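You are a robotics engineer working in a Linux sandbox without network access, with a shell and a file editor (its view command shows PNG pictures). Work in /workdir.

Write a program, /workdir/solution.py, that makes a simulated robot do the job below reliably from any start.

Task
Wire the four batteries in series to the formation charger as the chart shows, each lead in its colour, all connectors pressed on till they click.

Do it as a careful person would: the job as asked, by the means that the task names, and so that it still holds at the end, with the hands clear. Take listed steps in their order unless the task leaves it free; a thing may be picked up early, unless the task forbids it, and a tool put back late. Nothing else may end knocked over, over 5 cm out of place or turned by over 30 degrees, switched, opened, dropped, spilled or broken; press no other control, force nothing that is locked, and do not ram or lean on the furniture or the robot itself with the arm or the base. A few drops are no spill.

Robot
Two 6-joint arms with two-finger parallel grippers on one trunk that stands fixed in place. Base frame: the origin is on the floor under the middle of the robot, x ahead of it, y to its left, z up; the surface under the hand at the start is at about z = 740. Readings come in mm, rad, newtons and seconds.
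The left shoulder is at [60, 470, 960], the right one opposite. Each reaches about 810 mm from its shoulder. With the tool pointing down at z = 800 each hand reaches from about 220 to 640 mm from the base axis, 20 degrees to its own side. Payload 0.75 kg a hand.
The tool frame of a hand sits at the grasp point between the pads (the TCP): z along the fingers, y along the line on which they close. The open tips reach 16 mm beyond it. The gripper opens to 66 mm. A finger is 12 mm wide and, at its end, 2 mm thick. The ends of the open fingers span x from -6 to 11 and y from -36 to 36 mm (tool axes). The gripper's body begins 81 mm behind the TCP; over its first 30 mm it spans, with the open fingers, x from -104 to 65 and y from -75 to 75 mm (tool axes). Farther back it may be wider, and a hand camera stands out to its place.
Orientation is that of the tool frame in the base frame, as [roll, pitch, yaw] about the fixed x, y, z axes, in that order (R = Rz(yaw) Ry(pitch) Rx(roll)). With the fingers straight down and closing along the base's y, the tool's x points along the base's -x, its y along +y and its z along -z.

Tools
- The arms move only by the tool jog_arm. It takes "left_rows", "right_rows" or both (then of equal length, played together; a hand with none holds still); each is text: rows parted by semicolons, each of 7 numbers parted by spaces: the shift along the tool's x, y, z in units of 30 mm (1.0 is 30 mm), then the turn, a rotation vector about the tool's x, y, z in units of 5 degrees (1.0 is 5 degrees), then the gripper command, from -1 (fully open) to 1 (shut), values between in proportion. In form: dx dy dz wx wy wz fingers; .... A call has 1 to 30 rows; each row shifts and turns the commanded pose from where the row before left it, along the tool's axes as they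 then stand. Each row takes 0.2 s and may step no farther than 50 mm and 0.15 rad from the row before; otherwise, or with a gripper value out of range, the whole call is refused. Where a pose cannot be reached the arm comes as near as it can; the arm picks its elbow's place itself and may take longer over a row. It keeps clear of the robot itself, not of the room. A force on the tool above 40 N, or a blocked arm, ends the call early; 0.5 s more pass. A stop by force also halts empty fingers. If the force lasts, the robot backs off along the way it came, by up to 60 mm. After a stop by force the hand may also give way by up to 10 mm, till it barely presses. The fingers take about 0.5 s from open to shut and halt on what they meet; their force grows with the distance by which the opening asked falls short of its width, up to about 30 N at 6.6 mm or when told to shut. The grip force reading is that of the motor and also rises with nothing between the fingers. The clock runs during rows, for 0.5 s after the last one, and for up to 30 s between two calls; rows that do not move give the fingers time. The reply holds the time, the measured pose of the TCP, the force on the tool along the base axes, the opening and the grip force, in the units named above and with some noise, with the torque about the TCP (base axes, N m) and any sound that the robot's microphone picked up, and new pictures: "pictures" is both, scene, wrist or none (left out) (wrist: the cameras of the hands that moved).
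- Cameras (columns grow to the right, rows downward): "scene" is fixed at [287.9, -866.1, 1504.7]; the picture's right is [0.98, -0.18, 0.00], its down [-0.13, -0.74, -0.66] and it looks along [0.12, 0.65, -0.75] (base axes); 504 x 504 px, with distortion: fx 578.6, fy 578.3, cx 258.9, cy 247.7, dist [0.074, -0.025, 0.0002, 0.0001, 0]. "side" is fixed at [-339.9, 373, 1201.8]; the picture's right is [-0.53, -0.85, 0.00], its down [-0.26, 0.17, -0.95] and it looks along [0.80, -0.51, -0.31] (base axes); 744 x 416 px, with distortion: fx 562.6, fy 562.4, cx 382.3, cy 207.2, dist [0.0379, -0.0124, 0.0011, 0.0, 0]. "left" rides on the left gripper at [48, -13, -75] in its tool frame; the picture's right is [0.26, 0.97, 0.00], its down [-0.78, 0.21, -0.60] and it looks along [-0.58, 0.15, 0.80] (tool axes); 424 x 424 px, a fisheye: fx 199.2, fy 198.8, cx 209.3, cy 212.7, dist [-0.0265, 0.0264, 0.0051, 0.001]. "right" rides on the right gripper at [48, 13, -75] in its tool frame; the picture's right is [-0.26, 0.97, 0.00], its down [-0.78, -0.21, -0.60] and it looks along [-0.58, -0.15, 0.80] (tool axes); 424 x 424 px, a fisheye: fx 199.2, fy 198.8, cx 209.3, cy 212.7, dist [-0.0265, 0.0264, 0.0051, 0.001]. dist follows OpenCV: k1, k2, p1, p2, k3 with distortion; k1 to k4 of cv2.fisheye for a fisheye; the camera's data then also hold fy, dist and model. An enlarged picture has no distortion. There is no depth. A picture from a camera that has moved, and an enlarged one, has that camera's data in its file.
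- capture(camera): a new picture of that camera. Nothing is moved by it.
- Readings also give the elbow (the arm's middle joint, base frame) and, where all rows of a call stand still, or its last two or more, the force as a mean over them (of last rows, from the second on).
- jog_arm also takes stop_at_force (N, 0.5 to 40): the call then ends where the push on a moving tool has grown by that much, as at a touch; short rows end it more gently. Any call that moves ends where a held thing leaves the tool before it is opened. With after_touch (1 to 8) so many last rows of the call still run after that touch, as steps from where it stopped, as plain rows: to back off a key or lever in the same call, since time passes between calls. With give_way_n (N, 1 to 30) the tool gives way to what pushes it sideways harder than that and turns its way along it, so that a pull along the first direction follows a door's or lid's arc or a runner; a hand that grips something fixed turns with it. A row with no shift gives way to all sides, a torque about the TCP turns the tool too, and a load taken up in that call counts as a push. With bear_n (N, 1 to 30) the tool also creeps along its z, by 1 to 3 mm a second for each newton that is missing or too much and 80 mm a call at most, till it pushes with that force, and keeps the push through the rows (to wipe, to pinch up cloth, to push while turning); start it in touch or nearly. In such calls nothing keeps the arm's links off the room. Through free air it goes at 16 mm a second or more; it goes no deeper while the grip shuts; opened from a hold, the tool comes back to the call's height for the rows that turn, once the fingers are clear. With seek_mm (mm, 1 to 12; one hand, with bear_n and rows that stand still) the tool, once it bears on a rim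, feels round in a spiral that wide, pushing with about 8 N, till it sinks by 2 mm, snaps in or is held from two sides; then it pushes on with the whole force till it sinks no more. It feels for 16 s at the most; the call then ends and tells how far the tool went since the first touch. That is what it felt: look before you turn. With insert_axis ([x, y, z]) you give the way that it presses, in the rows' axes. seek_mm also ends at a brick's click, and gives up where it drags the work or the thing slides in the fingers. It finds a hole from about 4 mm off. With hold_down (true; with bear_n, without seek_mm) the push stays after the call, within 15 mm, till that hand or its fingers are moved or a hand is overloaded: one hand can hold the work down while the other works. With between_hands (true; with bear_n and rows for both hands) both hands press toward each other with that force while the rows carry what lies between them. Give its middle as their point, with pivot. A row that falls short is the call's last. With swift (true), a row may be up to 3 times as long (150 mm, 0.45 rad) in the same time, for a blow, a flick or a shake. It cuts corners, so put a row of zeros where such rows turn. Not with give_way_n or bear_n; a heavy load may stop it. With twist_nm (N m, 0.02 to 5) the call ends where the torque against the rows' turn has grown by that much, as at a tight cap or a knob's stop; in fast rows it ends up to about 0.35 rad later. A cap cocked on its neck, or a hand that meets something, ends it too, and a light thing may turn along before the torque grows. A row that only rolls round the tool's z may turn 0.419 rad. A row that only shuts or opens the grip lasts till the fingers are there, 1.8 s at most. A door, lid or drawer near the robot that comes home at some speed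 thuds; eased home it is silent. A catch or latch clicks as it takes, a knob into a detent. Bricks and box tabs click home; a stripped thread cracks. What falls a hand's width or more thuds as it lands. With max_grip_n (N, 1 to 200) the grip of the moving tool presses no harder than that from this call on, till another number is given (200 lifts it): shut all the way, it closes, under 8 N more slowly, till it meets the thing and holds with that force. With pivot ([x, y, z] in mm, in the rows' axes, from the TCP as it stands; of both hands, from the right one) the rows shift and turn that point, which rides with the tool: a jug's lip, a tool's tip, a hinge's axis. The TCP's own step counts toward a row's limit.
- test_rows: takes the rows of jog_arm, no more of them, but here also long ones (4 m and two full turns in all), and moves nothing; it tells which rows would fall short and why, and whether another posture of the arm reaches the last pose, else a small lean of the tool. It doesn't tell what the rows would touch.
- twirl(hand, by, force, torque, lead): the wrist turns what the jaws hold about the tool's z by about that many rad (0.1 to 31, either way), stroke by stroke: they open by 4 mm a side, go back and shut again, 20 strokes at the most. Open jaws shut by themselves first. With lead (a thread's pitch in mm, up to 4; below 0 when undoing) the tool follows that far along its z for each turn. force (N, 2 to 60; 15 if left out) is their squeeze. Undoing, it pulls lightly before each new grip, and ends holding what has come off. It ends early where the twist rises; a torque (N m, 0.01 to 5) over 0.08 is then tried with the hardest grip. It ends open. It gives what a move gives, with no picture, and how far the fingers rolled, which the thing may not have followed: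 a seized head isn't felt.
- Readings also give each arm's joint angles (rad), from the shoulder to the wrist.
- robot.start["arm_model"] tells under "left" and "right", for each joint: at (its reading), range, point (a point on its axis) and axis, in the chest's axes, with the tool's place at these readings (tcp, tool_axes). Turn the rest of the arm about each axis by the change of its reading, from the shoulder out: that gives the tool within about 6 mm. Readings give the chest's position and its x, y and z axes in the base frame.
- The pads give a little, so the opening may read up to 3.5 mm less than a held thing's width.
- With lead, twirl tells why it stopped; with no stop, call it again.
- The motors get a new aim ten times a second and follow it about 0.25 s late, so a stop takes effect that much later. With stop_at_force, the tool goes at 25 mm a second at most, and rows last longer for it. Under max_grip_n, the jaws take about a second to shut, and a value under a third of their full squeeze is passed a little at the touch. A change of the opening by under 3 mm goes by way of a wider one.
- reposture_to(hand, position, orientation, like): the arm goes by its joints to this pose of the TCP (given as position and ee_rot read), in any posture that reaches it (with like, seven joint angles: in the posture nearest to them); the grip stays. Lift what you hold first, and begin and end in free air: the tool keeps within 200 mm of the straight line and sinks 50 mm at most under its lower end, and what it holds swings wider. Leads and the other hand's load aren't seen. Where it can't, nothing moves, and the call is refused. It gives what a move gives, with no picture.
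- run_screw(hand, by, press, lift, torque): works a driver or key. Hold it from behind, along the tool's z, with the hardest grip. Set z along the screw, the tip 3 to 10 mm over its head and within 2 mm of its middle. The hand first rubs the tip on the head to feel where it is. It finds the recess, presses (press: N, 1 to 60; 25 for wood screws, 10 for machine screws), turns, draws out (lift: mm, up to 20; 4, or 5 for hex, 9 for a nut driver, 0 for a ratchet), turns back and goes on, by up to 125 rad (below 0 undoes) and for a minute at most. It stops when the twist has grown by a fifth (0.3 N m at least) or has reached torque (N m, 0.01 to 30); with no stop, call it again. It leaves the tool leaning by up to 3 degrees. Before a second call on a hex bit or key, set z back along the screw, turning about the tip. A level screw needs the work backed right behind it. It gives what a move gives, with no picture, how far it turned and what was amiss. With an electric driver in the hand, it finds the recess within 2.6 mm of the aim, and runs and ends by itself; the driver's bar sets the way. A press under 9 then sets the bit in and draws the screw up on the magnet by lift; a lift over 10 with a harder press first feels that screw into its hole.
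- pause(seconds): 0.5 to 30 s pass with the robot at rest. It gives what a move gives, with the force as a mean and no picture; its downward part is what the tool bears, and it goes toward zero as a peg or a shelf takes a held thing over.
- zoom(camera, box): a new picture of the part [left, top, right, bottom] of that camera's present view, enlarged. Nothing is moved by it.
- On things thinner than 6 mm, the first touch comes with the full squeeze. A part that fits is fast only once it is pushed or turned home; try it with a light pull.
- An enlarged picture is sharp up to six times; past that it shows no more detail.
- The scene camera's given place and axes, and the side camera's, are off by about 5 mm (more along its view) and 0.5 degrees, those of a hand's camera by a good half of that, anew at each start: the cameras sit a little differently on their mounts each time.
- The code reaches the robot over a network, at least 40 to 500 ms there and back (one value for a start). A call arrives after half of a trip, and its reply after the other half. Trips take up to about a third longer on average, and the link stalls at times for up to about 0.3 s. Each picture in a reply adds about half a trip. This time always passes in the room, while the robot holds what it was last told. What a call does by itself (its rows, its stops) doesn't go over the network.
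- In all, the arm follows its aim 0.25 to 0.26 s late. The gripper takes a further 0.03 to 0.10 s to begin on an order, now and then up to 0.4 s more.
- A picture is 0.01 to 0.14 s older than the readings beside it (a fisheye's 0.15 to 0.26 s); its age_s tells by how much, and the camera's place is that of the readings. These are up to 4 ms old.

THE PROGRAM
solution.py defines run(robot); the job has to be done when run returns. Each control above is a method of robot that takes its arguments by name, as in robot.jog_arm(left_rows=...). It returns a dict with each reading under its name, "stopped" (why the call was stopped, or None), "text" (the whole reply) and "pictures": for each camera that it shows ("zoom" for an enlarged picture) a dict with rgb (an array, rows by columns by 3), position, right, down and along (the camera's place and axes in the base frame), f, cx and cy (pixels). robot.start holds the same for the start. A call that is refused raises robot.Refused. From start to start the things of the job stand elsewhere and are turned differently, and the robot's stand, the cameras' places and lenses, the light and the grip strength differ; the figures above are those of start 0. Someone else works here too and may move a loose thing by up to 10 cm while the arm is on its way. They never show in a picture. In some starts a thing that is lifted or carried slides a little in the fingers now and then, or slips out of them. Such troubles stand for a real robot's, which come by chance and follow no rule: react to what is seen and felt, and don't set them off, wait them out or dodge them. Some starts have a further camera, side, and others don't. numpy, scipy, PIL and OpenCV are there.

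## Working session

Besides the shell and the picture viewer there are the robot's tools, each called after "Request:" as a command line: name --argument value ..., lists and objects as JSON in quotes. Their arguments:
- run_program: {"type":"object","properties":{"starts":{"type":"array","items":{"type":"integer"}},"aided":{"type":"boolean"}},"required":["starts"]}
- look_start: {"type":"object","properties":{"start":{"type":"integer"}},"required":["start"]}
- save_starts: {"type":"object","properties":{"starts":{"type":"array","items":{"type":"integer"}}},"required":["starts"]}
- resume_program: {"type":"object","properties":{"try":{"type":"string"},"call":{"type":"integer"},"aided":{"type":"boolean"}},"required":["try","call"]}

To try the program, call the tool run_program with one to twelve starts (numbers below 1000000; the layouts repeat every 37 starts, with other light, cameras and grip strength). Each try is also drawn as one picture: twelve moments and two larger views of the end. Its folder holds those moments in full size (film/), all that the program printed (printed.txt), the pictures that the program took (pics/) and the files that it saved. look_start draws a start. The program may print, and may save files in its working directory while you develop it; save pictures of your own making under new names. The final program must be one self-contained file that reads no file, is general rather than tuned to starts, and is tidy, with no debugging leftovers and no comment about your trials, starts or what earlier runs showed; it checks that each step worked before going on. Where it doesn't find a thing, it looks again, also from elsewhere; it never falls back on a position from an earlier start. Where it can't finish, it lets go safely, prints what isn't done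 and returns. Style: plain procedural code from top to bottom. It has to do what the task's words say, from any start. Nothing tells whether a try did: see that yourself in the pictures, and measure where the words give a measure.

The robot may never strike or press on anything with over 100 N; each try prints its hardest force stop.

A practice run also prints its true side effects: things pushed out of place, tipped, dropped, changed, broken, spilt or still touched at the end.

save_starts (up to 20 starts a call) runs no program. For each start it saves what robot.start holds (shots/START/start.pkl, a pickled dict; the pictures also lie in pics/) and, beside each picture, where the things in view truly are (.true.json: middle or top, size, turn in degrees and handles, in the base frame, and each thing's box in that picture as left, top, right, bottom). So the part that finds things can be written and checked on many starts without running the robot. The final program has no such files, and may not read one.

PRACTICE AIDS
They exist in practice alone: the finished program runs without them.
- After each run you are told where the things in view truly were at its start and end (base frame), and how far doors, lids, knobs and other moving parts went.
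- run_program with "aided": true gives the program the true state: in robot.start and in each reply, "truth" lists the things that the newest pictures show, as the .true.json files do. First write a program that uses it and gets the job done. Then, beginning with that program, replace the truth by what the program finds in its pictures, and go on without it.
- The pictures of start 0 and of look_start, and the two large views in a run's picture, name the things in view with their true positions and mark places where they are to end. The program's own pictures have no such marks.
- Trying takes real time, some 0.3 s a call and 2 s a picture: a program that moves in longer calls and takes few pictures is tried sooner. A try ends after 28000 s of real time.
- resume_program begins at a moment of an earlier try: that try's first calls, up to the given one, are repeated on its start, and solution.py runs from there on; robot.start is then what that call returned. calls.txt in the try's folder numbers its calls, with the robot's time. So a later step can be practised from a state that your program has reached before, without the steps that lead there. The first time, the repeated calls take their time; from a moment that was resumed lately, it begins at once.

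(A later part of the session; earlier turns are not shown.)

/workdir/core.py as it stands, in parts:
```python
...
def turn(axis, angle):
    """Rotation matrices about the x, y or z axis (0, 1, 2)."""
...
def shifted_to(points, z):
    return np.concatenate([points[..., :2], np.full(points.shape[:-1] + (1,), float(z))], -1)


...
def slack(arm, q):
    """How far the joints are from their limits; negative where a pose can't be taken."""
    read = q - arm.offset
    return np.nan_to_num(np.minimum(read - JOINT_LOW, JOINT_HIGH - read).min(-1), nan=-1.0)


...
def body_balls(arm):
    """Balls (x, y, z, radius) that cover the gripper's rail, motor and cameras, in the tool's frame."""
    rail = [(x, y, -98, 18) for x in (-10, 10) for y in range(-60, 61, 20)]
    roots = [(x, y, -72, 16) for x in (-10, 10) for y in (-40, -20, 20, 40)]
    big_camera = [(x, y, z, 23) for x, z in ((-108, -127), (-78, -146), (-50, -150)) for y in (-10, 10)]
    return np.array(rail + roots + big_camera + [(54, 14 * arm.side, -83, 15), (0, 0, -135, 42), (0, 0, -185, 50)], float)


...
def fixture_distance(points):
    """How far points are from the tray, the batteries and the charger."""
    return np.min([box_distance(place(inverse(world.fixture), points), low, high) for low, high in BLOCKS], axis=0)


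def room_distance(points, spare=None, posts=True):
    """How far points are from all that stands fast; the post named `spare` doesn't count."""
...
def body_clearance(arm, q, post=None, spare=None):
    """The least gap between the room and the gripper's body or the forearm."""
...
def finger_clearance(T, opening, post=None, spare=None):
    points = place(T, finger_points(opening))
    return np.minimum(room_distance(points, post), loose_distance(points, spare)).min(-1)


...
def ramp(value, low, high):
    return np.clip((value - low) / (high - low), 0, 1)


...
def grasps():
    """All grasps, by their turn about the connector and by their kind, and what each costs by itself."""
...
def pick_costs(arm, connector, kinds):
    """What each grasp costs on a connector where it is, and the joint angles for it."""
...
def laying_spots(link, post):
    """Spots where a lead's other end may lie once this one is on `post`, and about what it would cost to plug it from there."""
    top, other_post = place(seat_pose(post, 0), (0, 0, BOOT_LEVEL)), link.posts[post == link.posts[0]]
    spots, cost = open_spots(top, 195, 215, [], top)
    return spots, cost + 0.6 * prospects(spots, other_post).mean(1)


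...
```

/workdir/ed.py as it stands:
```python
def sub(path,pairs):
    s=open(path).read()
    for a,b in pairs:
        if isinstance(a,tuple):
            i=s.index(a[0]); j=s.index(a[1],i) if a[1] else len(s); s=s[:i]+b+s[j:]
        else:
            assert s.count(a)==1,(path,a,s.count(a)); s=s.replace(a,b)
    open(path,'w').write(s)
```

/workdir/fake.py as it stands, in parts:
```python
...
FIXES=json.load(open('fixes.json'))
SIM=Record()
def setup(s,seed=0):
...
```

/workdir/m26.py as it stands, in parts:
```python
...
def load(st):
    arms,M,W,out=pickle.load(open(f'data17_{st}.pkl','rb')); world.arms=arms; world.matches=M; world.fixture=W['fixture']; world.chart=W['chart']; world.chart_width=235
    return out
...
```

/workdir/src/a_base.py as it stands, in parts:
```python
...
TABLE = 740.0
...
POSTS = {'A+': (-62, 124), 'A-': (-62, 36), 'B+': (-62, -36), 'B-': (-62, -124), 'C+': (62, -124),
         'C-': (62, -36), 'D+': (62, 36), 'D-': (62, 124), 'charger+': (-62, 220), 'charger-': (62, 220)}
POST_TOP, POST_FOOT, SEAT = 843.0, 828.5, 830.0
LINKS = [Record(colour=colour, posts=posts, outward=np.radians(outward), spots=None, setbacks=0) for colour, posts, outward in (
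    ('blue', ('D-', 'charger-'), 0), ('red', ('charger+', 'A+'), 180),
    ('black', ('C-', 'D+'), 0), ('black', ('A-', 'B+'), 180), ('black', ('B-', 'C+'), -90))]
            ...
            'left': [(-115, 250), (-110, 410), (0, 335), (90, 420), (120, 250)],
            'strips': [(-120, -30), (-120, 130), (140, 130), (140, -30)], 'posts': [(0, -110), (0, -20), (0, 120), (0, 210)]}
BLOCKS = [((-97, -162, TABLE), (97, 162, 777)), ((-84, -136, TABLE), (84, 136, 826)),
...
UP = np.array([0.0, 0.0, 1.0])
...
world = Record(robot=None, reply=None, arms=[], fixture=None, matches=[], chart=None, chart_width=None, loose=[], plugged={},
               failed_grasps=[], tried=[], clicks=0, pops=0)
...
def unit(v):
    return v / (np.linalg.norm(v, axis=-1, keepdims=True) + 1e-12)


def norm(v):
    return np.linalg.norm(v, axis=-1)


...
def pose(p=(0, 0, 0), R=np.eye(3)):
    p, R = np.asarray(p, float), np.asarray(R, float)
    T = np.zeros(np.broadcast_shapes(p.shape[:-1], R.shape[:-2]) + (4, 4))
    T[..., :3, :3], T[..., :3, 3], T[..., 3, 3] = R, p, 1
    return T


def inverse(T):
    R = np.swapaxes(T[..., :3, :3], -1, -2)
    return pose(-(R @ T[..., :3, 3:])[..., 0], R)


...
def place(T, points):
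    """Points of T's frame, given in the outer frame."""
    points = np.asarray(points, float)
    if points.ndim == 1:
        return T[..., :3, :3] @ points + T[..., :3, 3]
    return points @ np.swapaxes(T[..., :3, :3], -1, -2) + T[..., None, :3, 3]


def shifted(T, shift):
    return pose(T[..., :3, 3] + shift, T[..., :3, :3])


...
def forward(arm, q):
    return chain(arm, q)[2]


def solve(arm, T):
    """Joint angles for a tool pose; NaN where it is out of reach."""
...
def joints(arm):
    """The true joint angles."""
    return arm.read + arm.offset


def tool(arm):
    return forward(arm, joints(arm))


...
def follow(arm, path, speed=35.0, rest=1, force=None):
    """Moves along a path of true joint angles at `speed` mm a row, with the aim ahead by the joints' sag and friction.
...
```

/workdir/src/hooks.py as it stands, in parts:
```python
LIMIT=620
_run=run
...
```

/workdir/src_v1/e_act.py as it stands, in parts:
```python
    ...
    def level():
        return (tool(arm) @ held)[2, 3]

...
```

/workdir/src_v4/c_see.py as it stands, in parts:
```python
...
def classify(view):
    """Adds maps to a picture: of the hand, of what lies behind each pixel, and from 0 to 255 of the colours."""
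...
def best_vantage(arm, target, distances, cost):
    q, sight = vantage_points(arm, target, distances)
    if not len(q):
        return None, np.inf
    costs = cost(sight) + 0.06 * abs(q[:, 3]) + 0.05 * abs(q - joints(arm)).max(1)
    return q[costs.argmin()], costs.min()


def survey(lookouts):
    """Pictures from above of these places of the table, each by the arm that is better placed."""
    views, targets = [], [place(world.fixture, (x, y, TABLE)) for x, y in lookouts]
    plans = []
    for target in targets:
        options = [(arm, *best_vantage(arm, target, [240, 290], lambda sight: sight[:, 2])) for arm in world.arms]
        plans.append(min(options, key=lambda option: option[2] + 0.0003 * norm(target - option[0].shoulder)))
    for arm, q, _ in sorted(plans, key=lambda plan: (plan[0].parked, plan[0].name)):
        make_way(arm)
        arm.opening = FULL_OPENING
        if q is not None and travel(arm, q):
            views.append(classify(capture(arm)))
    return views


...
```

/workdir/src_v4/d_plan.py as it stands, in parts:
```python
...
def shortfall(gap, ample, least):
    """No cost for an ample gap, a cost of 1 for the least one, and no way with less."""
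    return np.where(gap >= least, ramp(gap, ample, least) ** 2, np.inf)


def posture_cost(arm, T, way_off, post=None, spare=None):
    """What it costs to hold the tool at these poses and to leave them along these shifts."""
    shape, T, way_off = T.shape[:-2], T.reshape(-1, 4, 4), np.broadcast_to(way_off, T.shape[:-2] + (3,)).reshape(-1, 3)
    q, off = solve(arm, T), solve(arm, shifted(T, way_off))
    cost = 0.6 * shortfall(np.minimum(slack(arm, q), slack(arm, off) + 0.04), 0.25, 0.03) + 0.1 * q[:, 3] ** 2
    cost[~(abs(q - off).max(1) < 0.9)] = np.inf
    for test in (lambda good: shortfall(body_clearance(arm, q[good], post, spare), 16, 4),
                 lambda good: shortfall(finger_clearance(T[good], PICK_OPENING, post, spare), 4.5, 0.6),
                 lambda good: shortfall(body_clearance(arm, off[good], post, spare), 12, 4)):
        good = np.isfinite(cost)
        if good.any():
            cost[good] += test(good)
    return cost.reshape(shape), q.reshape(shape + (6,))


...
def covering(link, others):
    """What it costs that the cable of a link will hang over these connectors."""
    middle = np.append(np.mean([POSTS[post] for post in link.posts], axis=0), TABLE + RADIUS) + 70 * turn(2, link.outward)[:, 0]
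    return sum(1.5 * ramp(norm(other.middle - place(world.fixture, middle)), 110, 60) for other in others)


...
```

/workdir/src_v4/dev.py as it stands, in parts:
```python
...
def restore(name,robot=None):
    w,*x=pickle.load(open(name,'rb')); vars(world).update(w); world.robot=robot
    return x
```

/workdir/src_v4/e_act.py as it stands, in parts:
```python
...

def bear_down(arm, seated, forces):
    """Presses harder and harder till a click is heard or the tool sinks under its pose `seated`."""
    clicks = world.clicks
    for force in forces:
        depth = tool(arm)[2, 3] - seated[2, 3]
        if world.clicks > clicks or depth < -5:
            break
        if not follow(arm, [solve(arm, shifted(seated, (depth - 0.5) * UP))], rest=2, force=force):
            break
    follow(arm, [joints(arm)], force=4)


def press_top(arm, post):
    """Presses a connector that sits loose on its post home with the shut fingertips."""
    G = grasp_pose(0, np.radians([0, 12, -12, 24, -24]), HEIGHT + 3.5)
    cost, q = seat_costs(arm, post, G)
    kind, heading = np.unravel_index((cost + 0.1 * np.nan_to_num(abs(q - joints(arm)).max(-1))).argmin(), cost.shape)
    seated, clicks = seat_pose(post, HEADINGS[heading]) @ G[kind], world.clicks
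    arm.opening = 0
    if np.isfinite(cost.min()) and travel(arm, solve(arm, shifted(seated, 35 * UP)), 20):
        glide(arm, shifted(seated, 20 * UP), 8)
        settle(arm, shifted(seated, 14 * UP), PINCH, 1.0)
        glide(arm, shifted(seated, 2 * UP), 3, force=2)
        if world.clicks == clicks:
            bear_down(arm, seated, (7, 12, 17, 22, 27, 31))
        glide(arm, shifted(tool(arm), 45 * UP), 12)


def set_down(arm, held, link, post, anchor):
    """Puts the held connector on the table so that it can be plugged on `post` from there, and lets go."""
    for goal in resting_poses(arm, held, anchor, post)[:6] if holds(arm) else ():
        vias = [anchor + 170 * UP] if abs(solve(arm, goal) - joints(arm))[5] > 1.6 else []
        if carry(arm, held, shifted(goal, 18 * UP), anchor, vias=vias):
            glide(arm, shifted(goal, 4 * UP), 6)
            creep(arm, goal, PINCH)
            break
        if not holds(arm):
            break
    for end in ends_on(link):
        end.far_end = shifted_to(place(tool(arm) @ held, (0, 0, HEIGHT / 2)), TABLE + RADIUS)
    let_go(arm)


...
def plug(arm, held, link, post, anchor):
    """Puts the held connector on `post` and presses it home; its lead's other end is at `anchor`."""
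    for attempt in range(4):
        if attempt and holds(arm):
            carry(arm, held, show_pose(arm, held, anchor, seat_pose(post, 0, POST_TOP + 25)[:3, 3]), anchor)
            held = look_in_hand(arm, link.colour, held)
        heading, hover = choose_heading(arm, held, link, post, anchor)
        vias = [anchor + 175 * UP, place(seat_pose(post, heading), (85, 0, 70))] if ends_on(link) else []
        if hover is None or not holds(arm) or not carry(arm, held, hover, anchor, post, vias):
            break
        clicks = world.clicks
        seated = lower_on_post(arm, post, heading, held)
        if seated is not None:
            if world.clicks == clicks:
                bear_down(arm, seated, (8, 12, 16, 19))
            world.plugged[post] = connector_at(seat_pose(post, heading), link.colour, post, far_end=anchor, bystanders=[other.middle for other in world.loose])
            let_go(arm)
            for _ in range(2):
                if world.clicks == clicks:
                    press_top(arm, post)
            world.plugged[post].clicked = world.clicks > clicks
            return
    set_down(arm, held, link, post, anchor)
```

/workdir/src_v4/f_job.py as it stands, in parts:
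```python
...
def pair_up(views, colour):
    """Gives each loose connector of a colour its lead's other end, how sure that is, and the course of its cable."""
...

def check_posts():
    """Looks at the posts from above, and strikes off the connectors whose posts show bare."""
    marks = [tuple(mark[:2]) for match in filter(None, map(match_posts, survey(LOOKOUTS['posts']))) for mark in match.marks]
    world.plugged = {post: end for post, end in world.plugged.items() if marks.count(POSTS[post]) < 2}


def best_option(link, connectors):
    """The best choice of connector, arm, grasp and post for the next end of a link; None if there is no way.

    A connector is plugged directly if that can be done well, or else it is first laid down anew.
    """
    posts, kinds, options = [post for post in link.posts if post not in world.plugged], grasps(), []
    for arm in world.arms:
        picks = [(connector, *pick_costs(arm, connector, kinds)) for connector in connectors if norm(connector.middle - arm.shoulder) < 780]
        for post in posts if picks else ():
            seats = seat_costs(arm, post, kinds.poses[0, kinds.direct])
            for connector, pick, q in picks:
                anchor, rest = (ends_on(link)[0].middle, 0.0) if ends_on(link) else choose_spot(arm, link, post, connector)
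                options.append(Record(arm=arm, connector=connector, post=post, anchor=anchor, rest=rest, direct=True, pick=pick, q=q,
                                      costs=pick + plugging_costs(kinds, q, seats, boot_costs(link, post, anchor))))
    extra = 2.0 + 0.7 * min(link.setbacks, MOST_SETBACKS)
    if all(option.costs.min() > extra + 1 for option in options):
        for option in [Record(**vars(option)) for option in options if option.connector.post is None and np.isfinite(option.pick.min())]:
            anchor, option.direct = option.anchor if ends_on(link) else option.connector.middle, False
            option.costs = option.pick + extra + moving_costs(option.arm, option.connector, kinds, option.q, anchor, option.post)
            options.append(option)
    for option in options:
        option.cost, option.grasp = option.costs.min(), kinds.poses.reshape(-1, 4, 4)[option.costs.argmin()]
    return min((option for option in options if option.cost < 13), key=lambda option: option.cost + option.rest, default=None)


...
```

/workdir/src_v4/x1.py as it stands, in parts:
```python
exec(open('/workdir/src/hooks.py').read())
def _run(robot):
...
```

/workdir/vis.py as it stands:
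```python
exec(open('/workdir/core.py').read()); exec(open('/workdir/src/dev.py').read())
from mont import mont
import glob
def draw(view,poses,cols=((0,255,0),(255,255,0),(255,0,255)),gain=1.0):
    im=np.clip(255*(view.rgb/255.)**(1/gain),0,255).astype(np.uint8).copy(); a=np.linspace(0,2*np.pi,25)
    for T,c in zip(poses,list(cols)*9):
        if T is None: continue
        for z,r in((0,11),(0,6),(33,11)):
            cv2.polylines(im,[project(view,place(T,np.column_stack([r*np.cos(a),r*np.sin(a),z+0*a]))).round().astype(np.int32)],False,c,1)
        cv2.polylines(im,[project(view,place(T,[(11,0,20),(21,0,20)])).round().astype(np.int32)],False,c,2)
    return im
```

```bash
cd /workdir; sed -n 120,152p runs/025_start53/calls.txt | tr '\n' ';'; ls runs/025_start53/pics | grep png | sed -n 55,85p | tr '\n' ' '; ls runs/025_start53/film; cat mont.py
```

```text
120 300.0 s jog_arm;121 300.2 s zoom;122 308.4 s jog_arm;123 309.9 s jog_arm;124 311.6 s jog_arm;125 311.8 s zoom;126 313.4 s jog_arm;127 314.5 s jog_arm;128 316.2 s jog_arm;129 317.5 s jog_arm;130 318.6 s jog_arm;131 320.5 s jog_arm;132 322.4 s jog_arm;133 330.2 s jog_arm;134 333.7 s jog_arm;135 333.9 s zoom;136 335.8 s jog_arm;137 337.1 s jog_arm;138 338.4 s jog_arm;139 356.3 s jog_arm;140 358.0 s jog_arm;141 360.1 s jog_arm;142 361.4 s jog_arm;143 365.7 s jog_arm;144 365.9 s capture;145 371.3 s jog_arm;146 371.5 s capture;147 374.3 s jog_arm;148 374.5 s capture;149 377.6 s jog_arm;150 381.6 s jog_arm;151 381.7 s capture;152 389.8 s jog_arm;174_left.png 176_left.png 178_left.png 182_right.png 185_left.png 187_left.png 189_left.png 192_left.png 194_left.png 196_zoom.png 198_zoom.png 201_zoom.png 205_zoom.png 218_zoom.png 233_left.png 235_left.png 237_left.png 239_left.png 242_left.png 244_zoom.png 246_zoom.png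 248_zoom.png 253_zoom.png 263_zoom.png 287_right.png 289_right.png 291_right.png 293_right.png 295_right.png 297_right.png 00_0s.png
01_28s.png
02_51s.png
03_84s.png
04_124s.png
05_162s.png
06_207s.png
07_276s.png
08_356s.png
09_449s.png
10_525s.png
11_626s.png
import sys
from PIL import Image, ImageDraw
def mont(files,out,cols=4,size=None,labels=None):
    ims=[Image.open(f).convert('RGB') if isinstance(f,str) else Image.fromarray(f) for f in files]
    if size: ims=[im.resize((size,int(size*im.height/im.width)),Image.LANCZOS) for im in ims]
    w=max(i.width for i in ims); h=max(i.height for i in ims)
    rows=(len(ims)+cols-1)//cols
    M=Image.new('RGB',(w*min(cols,len(ims)),h*rows))
    for k,im in enumerate(ims):
        d=ImageDraw.Draw(im)
        lab=labels[k] if labels else (files[k].split('/')[-1] if isinstance(files[k],str) else str(k))
        d.rectangle([0,0,6*len(lab)+4,12],fill=(0,0,0)); d.text((2,0),lab,fill=(255,255,0))
        M.paste(im,((k%cols)*w,(k//cols)*h))
    M.save(out)
if __name__=='__main__':
    mont(sys.argv[4:],sys.argv[1],int(sys.argv[2]),int(sys.argv[3]) or None)
```

```bash
cd /workdir && P=runs/025_start53/pics; python3 mont.py view/a.png 4 390 $P/196_zoom.png $P/201_zoom.png $P/205_zoom.png $P/218_zoom.png $P/235_left.png $P/237_left.png $P/239_left.png runs/025_start53/film/08_356s.png
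```

```text
(no output)
```

View /workdir/view/a.png

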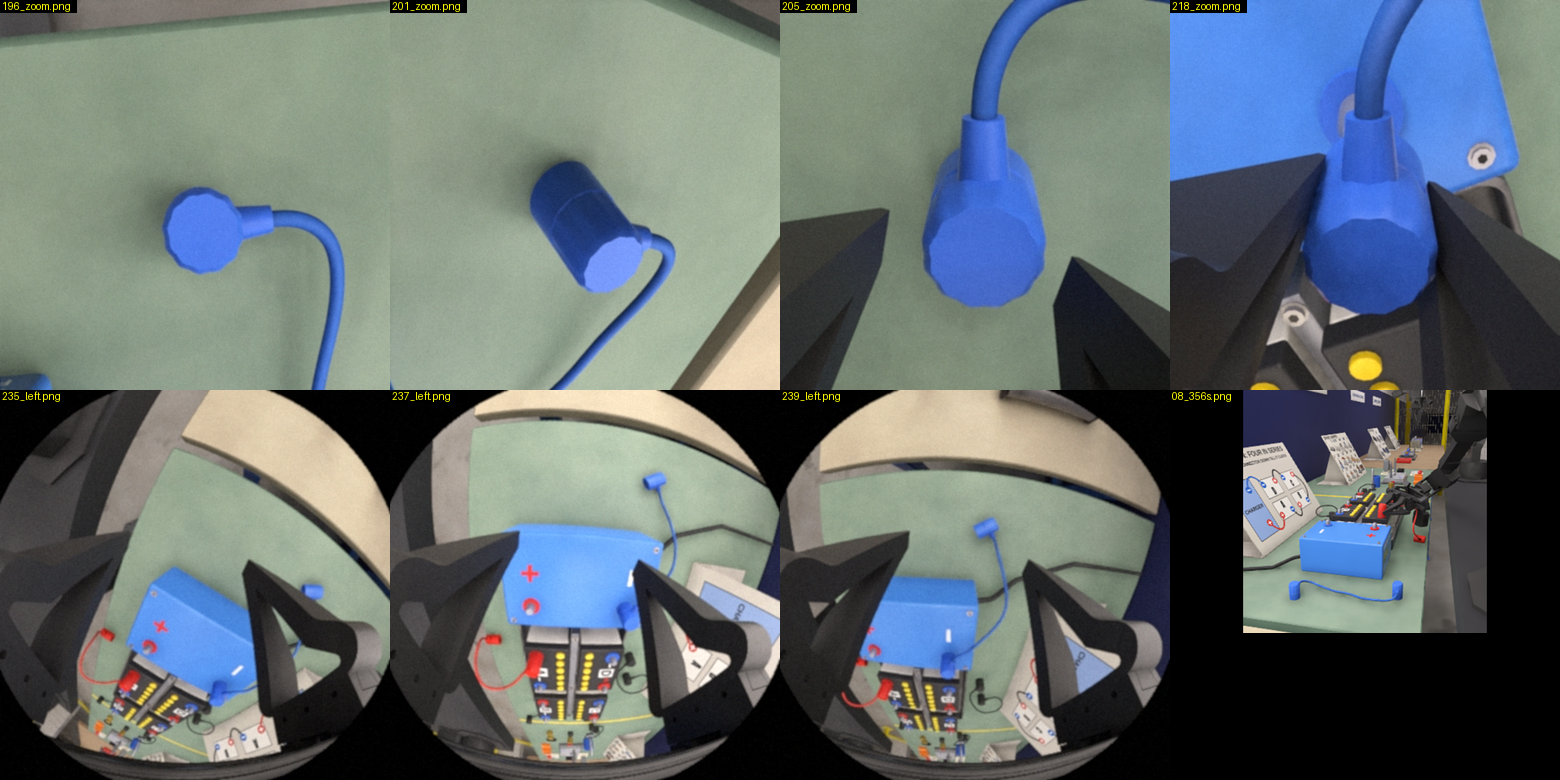

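```bash
cd /workdir && P=runs/025_start53/pics; ls $P | grep png | sed -n 42,58p | tr '\n' ' '; F=$(ls $P/*.png | sed -n 51,58p); python3 mont.py view/a.png 4 380 $F
```

```text
102_zoom.png 107_zoom.png 122_zoom.png 132_left.png 134_left.png 136_left.png 139_left.png 141_left.png 143_zoom.png 146_zoom.png 148_zoom.png 153_zoom.png 164_zoom.png 174_left.png 176_left.png 178_left.png 182_right.png 
```

View /workdir/view/a.png

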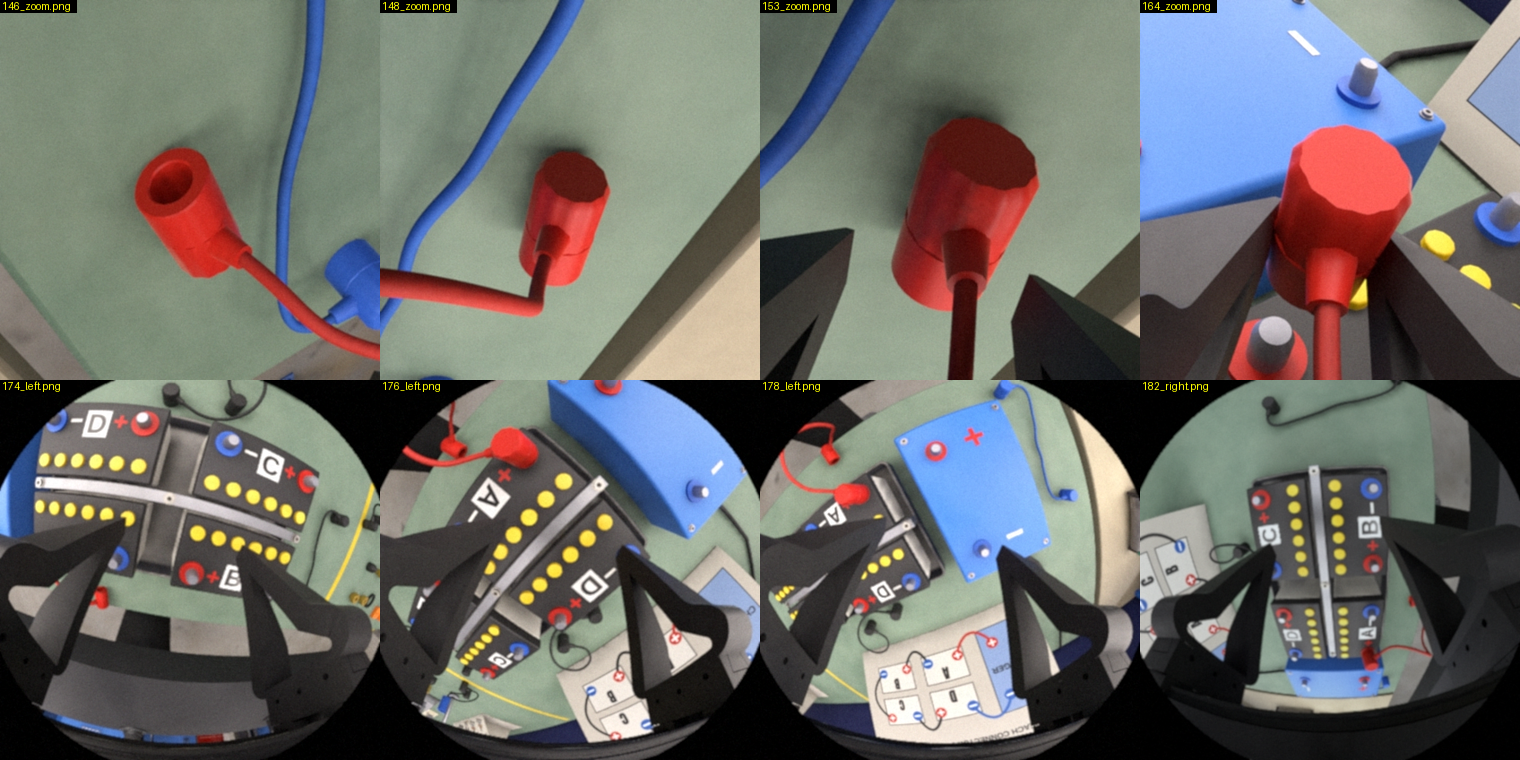

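```bash
cd /workdir && grep -A8 'observe black' runs/025_start53/log.txt | cut -c1-150; python3 - <<'E'
from ed import sub
sub('src/e_act.py',[("vias = [anchor + 175 * UP, place","vias = [anchor + 125 * UP, place"),("vias = [anchor + 170 * UP]","vias = [anchor + 125 * UP]"),
(("def bear_down(","def press_top("),'''def bear_down(arm, seated, forces, centring=0.0):
    """Presses harder and harder till a click is heard or the tool leaves its pose `seated`; steers against a drift by `centring`."""
    clicks, steer = world.clicks, np.zeros(2)
    for force in forces:
        off = tool(arm)[:3, 3] - seated[:3, 3]
        steer -= centring * off[:2]
        if world.clicks > clicks or off[2] < -5 or norm(off[:2]) > 8:
            break
        if not follow(arm, [solve(arm, shifted(seated, (*steer, off[2] - 0.5)))], rest=2, force=force):
            break
    follow(arm, [joints(arm)], force=4)


'''),("bear_down(arm, seated, (7, 12, 17, 22, 27, 31))","bear_down(arm, seated, (7, 12, 17, 22, 27, 31), 0.6)")])
sub('src/c_see.py',[('''def survey(lookouts):
    """Pictures from above of these places of the table, each by the arm that is better placed."""
    views, targets = [], [place(world.fixture, (x, y, TABLE)) for x, y in lookouts]
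''','''def survey(lookouts, level=TABLE, distances=(240, 290)):
    """Pictures from above of these places of the tray's frame, each by the arm that is better placed."""
    views, targets = [], [place(world.fixture, (x, y, level)) for x, y in lookouts]
'''),("target, [240, 290], lambda","target, distances, lambda")])
sub('src/a_base.py',[(", 'posts': [(0, -110), (0, -20), (0, 120), (0, 210)]}","}")])
sub('src/f_job.py',[(("def check_posts(","def best_option("),'''def bare_posts(posts, distances):
    """Those of these posts whose bright tops show in pictures from above."""
    views = survey([POSTS[post] for post in posts], POST_TOP, distances)
    marks = [tuple(mark[:2]) for match in filter(None, map(match_posts, views)) for mark in match.marks]
    return [post for post in posts if POSTS[post] in marks]


def check_posts():
    """Strikes off the connectors whose posts show bare, and do so again at a second look."""
    for post in bare_posts(bare_posts(list(world.plugged), (190, 230)), (150, 175)):
        del world.plugged[post]


''')])
sub('src/hooks.py',[("LIMIT=620","LIMIT=2100")])
E
./build.sh; cat > r12.py <<'E'
exec(open('vis.py').read()); 
f=sorted(glob.glob('runs/025_start53/*find_black*'))[-1]; V,T=restore(f); print(f)
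for v in V: v.arm=[a for a in world.arms if a.name==v.arm.name][0]; classify(v)
pair_up(V,'black')
link=LINKS[2]; L=world.loose; world.loose=[]; link.spots={p:laying_spots(link,p) for p in link.posts}; world.loose=L
loc=lambda p:place(inverse(world.fixture),p)
for c in L:
    o=best_option(link,[c]); print(loc(c.middle).round(),o and (round(o.cost,2),round(o.rest,2),o.arm.name,o.post,o.direct))
# reach of the post checks
for fx in ((425,-200),(525,0),(525,-150),(425,0)):
    world.fixture=pose((*fx,0)); world.chart=world.fixture@pose((200,50,0)); world.loose=[]; world.plugged={p:1 for p in POSTS}
    for D in((190,230),(150,175)):
        out=[]
        for p,xy in POSTS.items():
            t=place(world.fixture,(*xy,POST_TOP)); b=[(a,*best_vantage(a,t,D,lambda s:s[:,2])) for a in world.arms]; a,q,c=min(b,key=lambda x:x[2])
            out.append('--' if q is None else f"{unit(t-place(forward(a,q),a.mount[:3,3]))[2]:.2f}")
        print(fx,D,out)
E
python3 r12.py
```

```text
[603s #258] observe black
      bla (-142.2,-328.7,753.9) tilt 1 top@31 boot@68/-1 flaw 0.16 -> (array([  63., -285.]), 39.8, True)
      bla (119.7,-434.6,754.4) tilt 1 top@-147 boot@-123/-1 flaw 0.25 -> (array([  95., -399.]), 39.8, False)
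      bla (63.1,-284.5,753.7) tilt 1 top@157 boot@75/-0 flaw 0.25 -> (array([-142., -329.]), 39.8, True)
      bla (147.1,-48.1,756.2) tilt 8 top@-96 boot@34/5 flaw 0.26 -> (array([134.,  35.]), 84.3, True)
      bla (95.3,-398.7,755.0) tilt 2 top@106 boot@22/-0 flaw 0.32 -> (array([ 120., -435.]), 39.8, False)
      bla (134.5,34.9,752.4) tilt 14 top@-97 boot@-123/-12 flaw 0.39 -> (array([147., -48.]), 84.3, True) cpu 18
[603s #258] best_option 0.31+4.93 right [  63. -285.] C- lean 12 s 11.0 off 0.0 around -15  anchor [  57. -215.] cpu 4
Traceback (most recent call last):
runs/025_start53/0258_find_black.pkl
[-142. -329.  754.] (np.float64(0.28), np.float64(4.97), 'right', 'C-', True)
[ 120. -435.  754.] (np.float64(0.19), np.float64(5.18), 'right', 'C-', True)
[  63. -285.  754.] (np.float64(0.31), np.float64(4.93), 'right', 'C-', True)
[147. -48. 756.] None
[  95. -399.  755.] (np.float64(0.25), np.float64(5.08), 'right', 'C-', True)
[134.  35. 752.] None
(425, -200) (190, 230) ['-1.00', '-1.00', '-1.00', '-1.00', '-1.00', '-1.00', '-1.00', '-0.97', '-1.00', '-0.97']
(425, -200) (150, 175) ['-1.00', '-1.00', '-1.00', '-1.00', '-1.00', '-1.00', '-1.00', '-1.00', '-1.00', '-0.97']
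(525, 0) (190, 230) ['-1.00', '-0.97', '-0.97', '-1.00', '-0.97', '-0.97', '-0.97', '-0.97', '-1.00', '-0.97']
(525, 0) (150, 175) ['-1.00', '-0.97', '-1.00', '-1.00', '-0.97', '-0.97', '-0.97', '-0.97', '-1.00', '-0.97']
(525, -150) (190, 230) ['-0.97', '-1.00', '-1.00', '-1.00', '-1.00', '-0.97', '-0.97', '-0.96', '-1.00', '-0.97']
(525, -150) (150, 175) ['-0.97', '-1.00', '-1.00', '-1.00', '-1.00', '-1.00', '-0.97', '-0.97', '-1.00', '-0.97']
(425, 0) (190, 230) ['-1.00', '-1.00', '-1.00', '-1.00', '-1.00', '-0.97', '-0.97', '-1.00', '-1.00', '-1.00']
(425, 0) (150, 175) ['-1.00', '-1.00', '-1.00', '-1.00', '-1.00', '-0.97', '-0.97', '-1.00', '-1.00', '-1.00']
```

```bash
cd /workdir && cat > r13.py <<'E'
exec(open('vis.py').read()); 
f=sorted(glob.glob('runs/025_start53/*find_black*'))[-1]; V,T=restore(f)
loc=lambda p:place(inverse(world.fixture),p); kinds=grasps(); print(loc(world.chart[:3,3]),world.chart[:2,0])
for c in world.loose:
  if abs(loc(c.middle)[1])<100:
   for up in (0,1):
    if up: c.pose=pose(shifted_to(c.middle,740),turn(2,np.arctan2(c.pose[1,0],c.pose[0,0])))
    for arm in world.arms:
        T=(c.pose@kinds.poses).reshape(-1,4,4); own=kinds.cost.ravel(); ok=np.isfinite(own)&(T[:,2,2]<-.45); idx=np.nonzero(ok)[0]; T=T[ok]
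        q=solve(arm,T); off=solve(arm,T@pose((0,0,-50))); g=(slack(arm,q)>.03)&(slack(arm,off)>-.01); T,q,off,idx=T[g],q[g],off[g],idx[g]
        if not len(q): print(arm.name,'no reach'); continue
        b=body_clearance(arm,q,None,c); fg=finger_clearance(T,31,None,c); bo=body_clearance(arm,off,None,c)
        k=np.argmax(np.minimum(np.minimum(b,bo)-4,fg-.6)); print(loc(c.middle).round(),arm.name,len(q),'body',b[k].round(1),bo[k].round(1),'finger',fg[k].round(1),'lean',np.degrees(kinds.lean[idx[k]%160]).round(),kinds.level[idx[k]%160],'z axis',T[k,:3,2],'x axis',T[k,:3,0],pick_costs(arm,c,kinds)[0].min())
E
python3 r13.py
```

```text
[224.  70.   0.] [1. 0.]
[147. -48. 756.] left 16 body -23.3 -18.0 finger -16.0 lean -57.0 30.2 z axis [ 0.39 -0.66 -0.64] x axis [-0.24  0.6  -0.76] inf
[147. -48. 756.] right 477 body 3.1 29.8 finger 4.4 lean -24.0 30.2 z axis [ 0.09  0.53 -0.85] x axis [-0.16 -0.83 -0.53] inf
[147. -48. 756.] left 22 body -20.1 -18.8 finger -14.1 lean -51.0 30.2 z axis [ 0.35 -0.69 -0.63] x axis [-0.28  0.56 -0.78] inf
[147. -48. 756.] right 561 body 3.4 38.3 finger 1.8 lean 24.0 30.2 z axis [ 0.13  0.39 -0.91] x axis [0.29 0.87 0.41] inf
[134.  35. 752.] left 268 body -4.1 6.4 finger -6.3 lean -35.0 30.2 z axis [ 0.15 -0.35 -0.92] x axis [-0.17  0.91 -0.38] inf
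[134.  35. 752.] right 72 body -22.2 -14.8 finger -22.7 lean -35.0 30.2 z axis [ 0.26  0.7  -0.67] x axis [-0.32 -0.59 -0.74] inf
[134.  35. 752.] left 294 body 0.4 14.9 finger -2.7 lean 24.0 30.2 z axis [ 0.09 -0.4  -0.91] x axis [ 0.19 -0.89  0.41] inf
[134.  35. 752.] right 119 body -21.7 -1.5 finger -19.0 lean -44.0 30.2 z axis [ 0.3   0.63 -0.72] x axis [-0.31 -0.65 -0.69] inf
```

```bash
cd /workdir && python3 - <<'E'
import json
F=json.load(open('fixes.json')); F['5']=[475,-100]; json.dump(F,open('fixes.json','w'))
E
grep find_chart runs/024_start42/log.txt; cat > r14.py <<'E'
import sys; sys.argv=['x','q']
__name__='x'; exec(open('fake.py').read())
kinds=grasps()
def margin(arm,c):
    T=(c.pose@kinds.poses).reshape(-1,4,4); ok=np.isfinite(kinds.cost.ravel())&(T[:,2,2]<-.45); idx=np.nonzero(ok)[0]; T=T[ok]
    q=solve(arm,T); off=solve(arm,T@pose((0,0,-50))); g=(slack(arm,q)>.03)&(slack(arm,off)>-.01); T,q,off,idx=T[g],q[g],off[g],idx[g]
    if not len(q): return -99,''
    b=np.minimum(body_clearance(arm,q,None,c),body_clearance(arm,off,None,c)); fg=finger_clearance(T,31,None,c); m=np.minimum(b-4,2*(fg-.6)); k=m.argmax()
    B=body_balls(arm); d=room_distance(place(T[k],B[:,:3]))-B[:,3]
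    return m[k],f'{arm.name[0]} b {b[k]:.0f} f {fg[k]:.1f} ball {B[d.argmin()]} at {loc(place(T[k],B[d.argmin(),:3])).round()}'
for s in range(37):
    setup(s); world.loose=SIM.con
    for k in range(0,len(SIM.con),2):
        P=SIM.con[k:k+2]
        if max(fixture_distance(c.middle) for c in P)>100: continue
        M=[max(margin(a,c) for a in world.arms) for c in P]
        if max(M)[0]<8: print(s,FIXES[str(s)],P[0].colour,*[f'{loc(c.middle)[:2].round()} {m[0]:.0f} {m[1]}|' for c,m in zip(P,M)],flush=True)
E
OMP_NUM_THREADS=1 python3 r14.py
```

```text
[139s #58] find_chart [280.  60.   0.] 235.0 fixture [ 467.8 -101.5] res 0.28 n 35 
16 [425, 0] black [136.  34.] -7 l b -3 f 3.8 ball [-10.  40. -72.  16.] at [ 96.  93. 832.]| [148. -47.] 1 r b 5 f 3.0 ball [ 10.  40. -72.  16.] at [ 95. -70. 844.]|
```

```bash
cd /workdir && python3 - <<'E'
from ed import sub
sub('src/d_plan.py',[
("lambda good: shortfall(body_clearance(arm, q[good], post, spare), 16, 4),","lambda good: tightness(body_clearance(arm, q[good], post, spare)),"),
("def posture_cost(","""def tightness(gap):
    \"\"\"What it costs to bring the gripper's body this near to something.\"\"\"
    return 1.7 * shortfall(gap, 16, 0.5) + 1.5 * ramp(gap, 4, 0.5)


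def posture_cost(""")])
E
./build.sh; python3 r12.py | head -7; rm -rf src_v4; cp -r src src_v4
```

```text
runs/025_start53/0258_find_black.pkl
[-142. -329.  754.] (np.float64(0.28), np.float64(4.89), 'right', 'C-', True)
[ 120. -435.  754.] (np.float64(0.19), np.float64(5.18), 'right', 'C-', True)
[  63. -285.  754.] (np.float64(0.31), np.float64(4.84), 'right', 'C-', True)
[147. -48. 756.] (np.float64(4.88), np.float64(2.5), 'right', 'C-', True)
[  95. -399.  755.] (np.float64(0.25), np.float64(5.08), 'right', 'C-', True)
[134.  35. 752.] None
```

```bash
cd /workdir && python3 - <<'E'
from ed import sub
sub('src/d_plan.py',[("return sum(1.5 * ramp(norm(other.middle - place(world.fixture, middle)), 110, 60)","return sum(4 * ramp(norm(other.middle - place(world.fixture, middle)), 110, 60)")])
E
./build.sh; rm -rf src_v4; cp -r src src_v4; OMP_NUM_THREADS=1 python3 fake.py f 16 | tail -n 20
```

```text
== 16 [425, 0] done 5 moves 1 replugs 0 fails 0 130s
```

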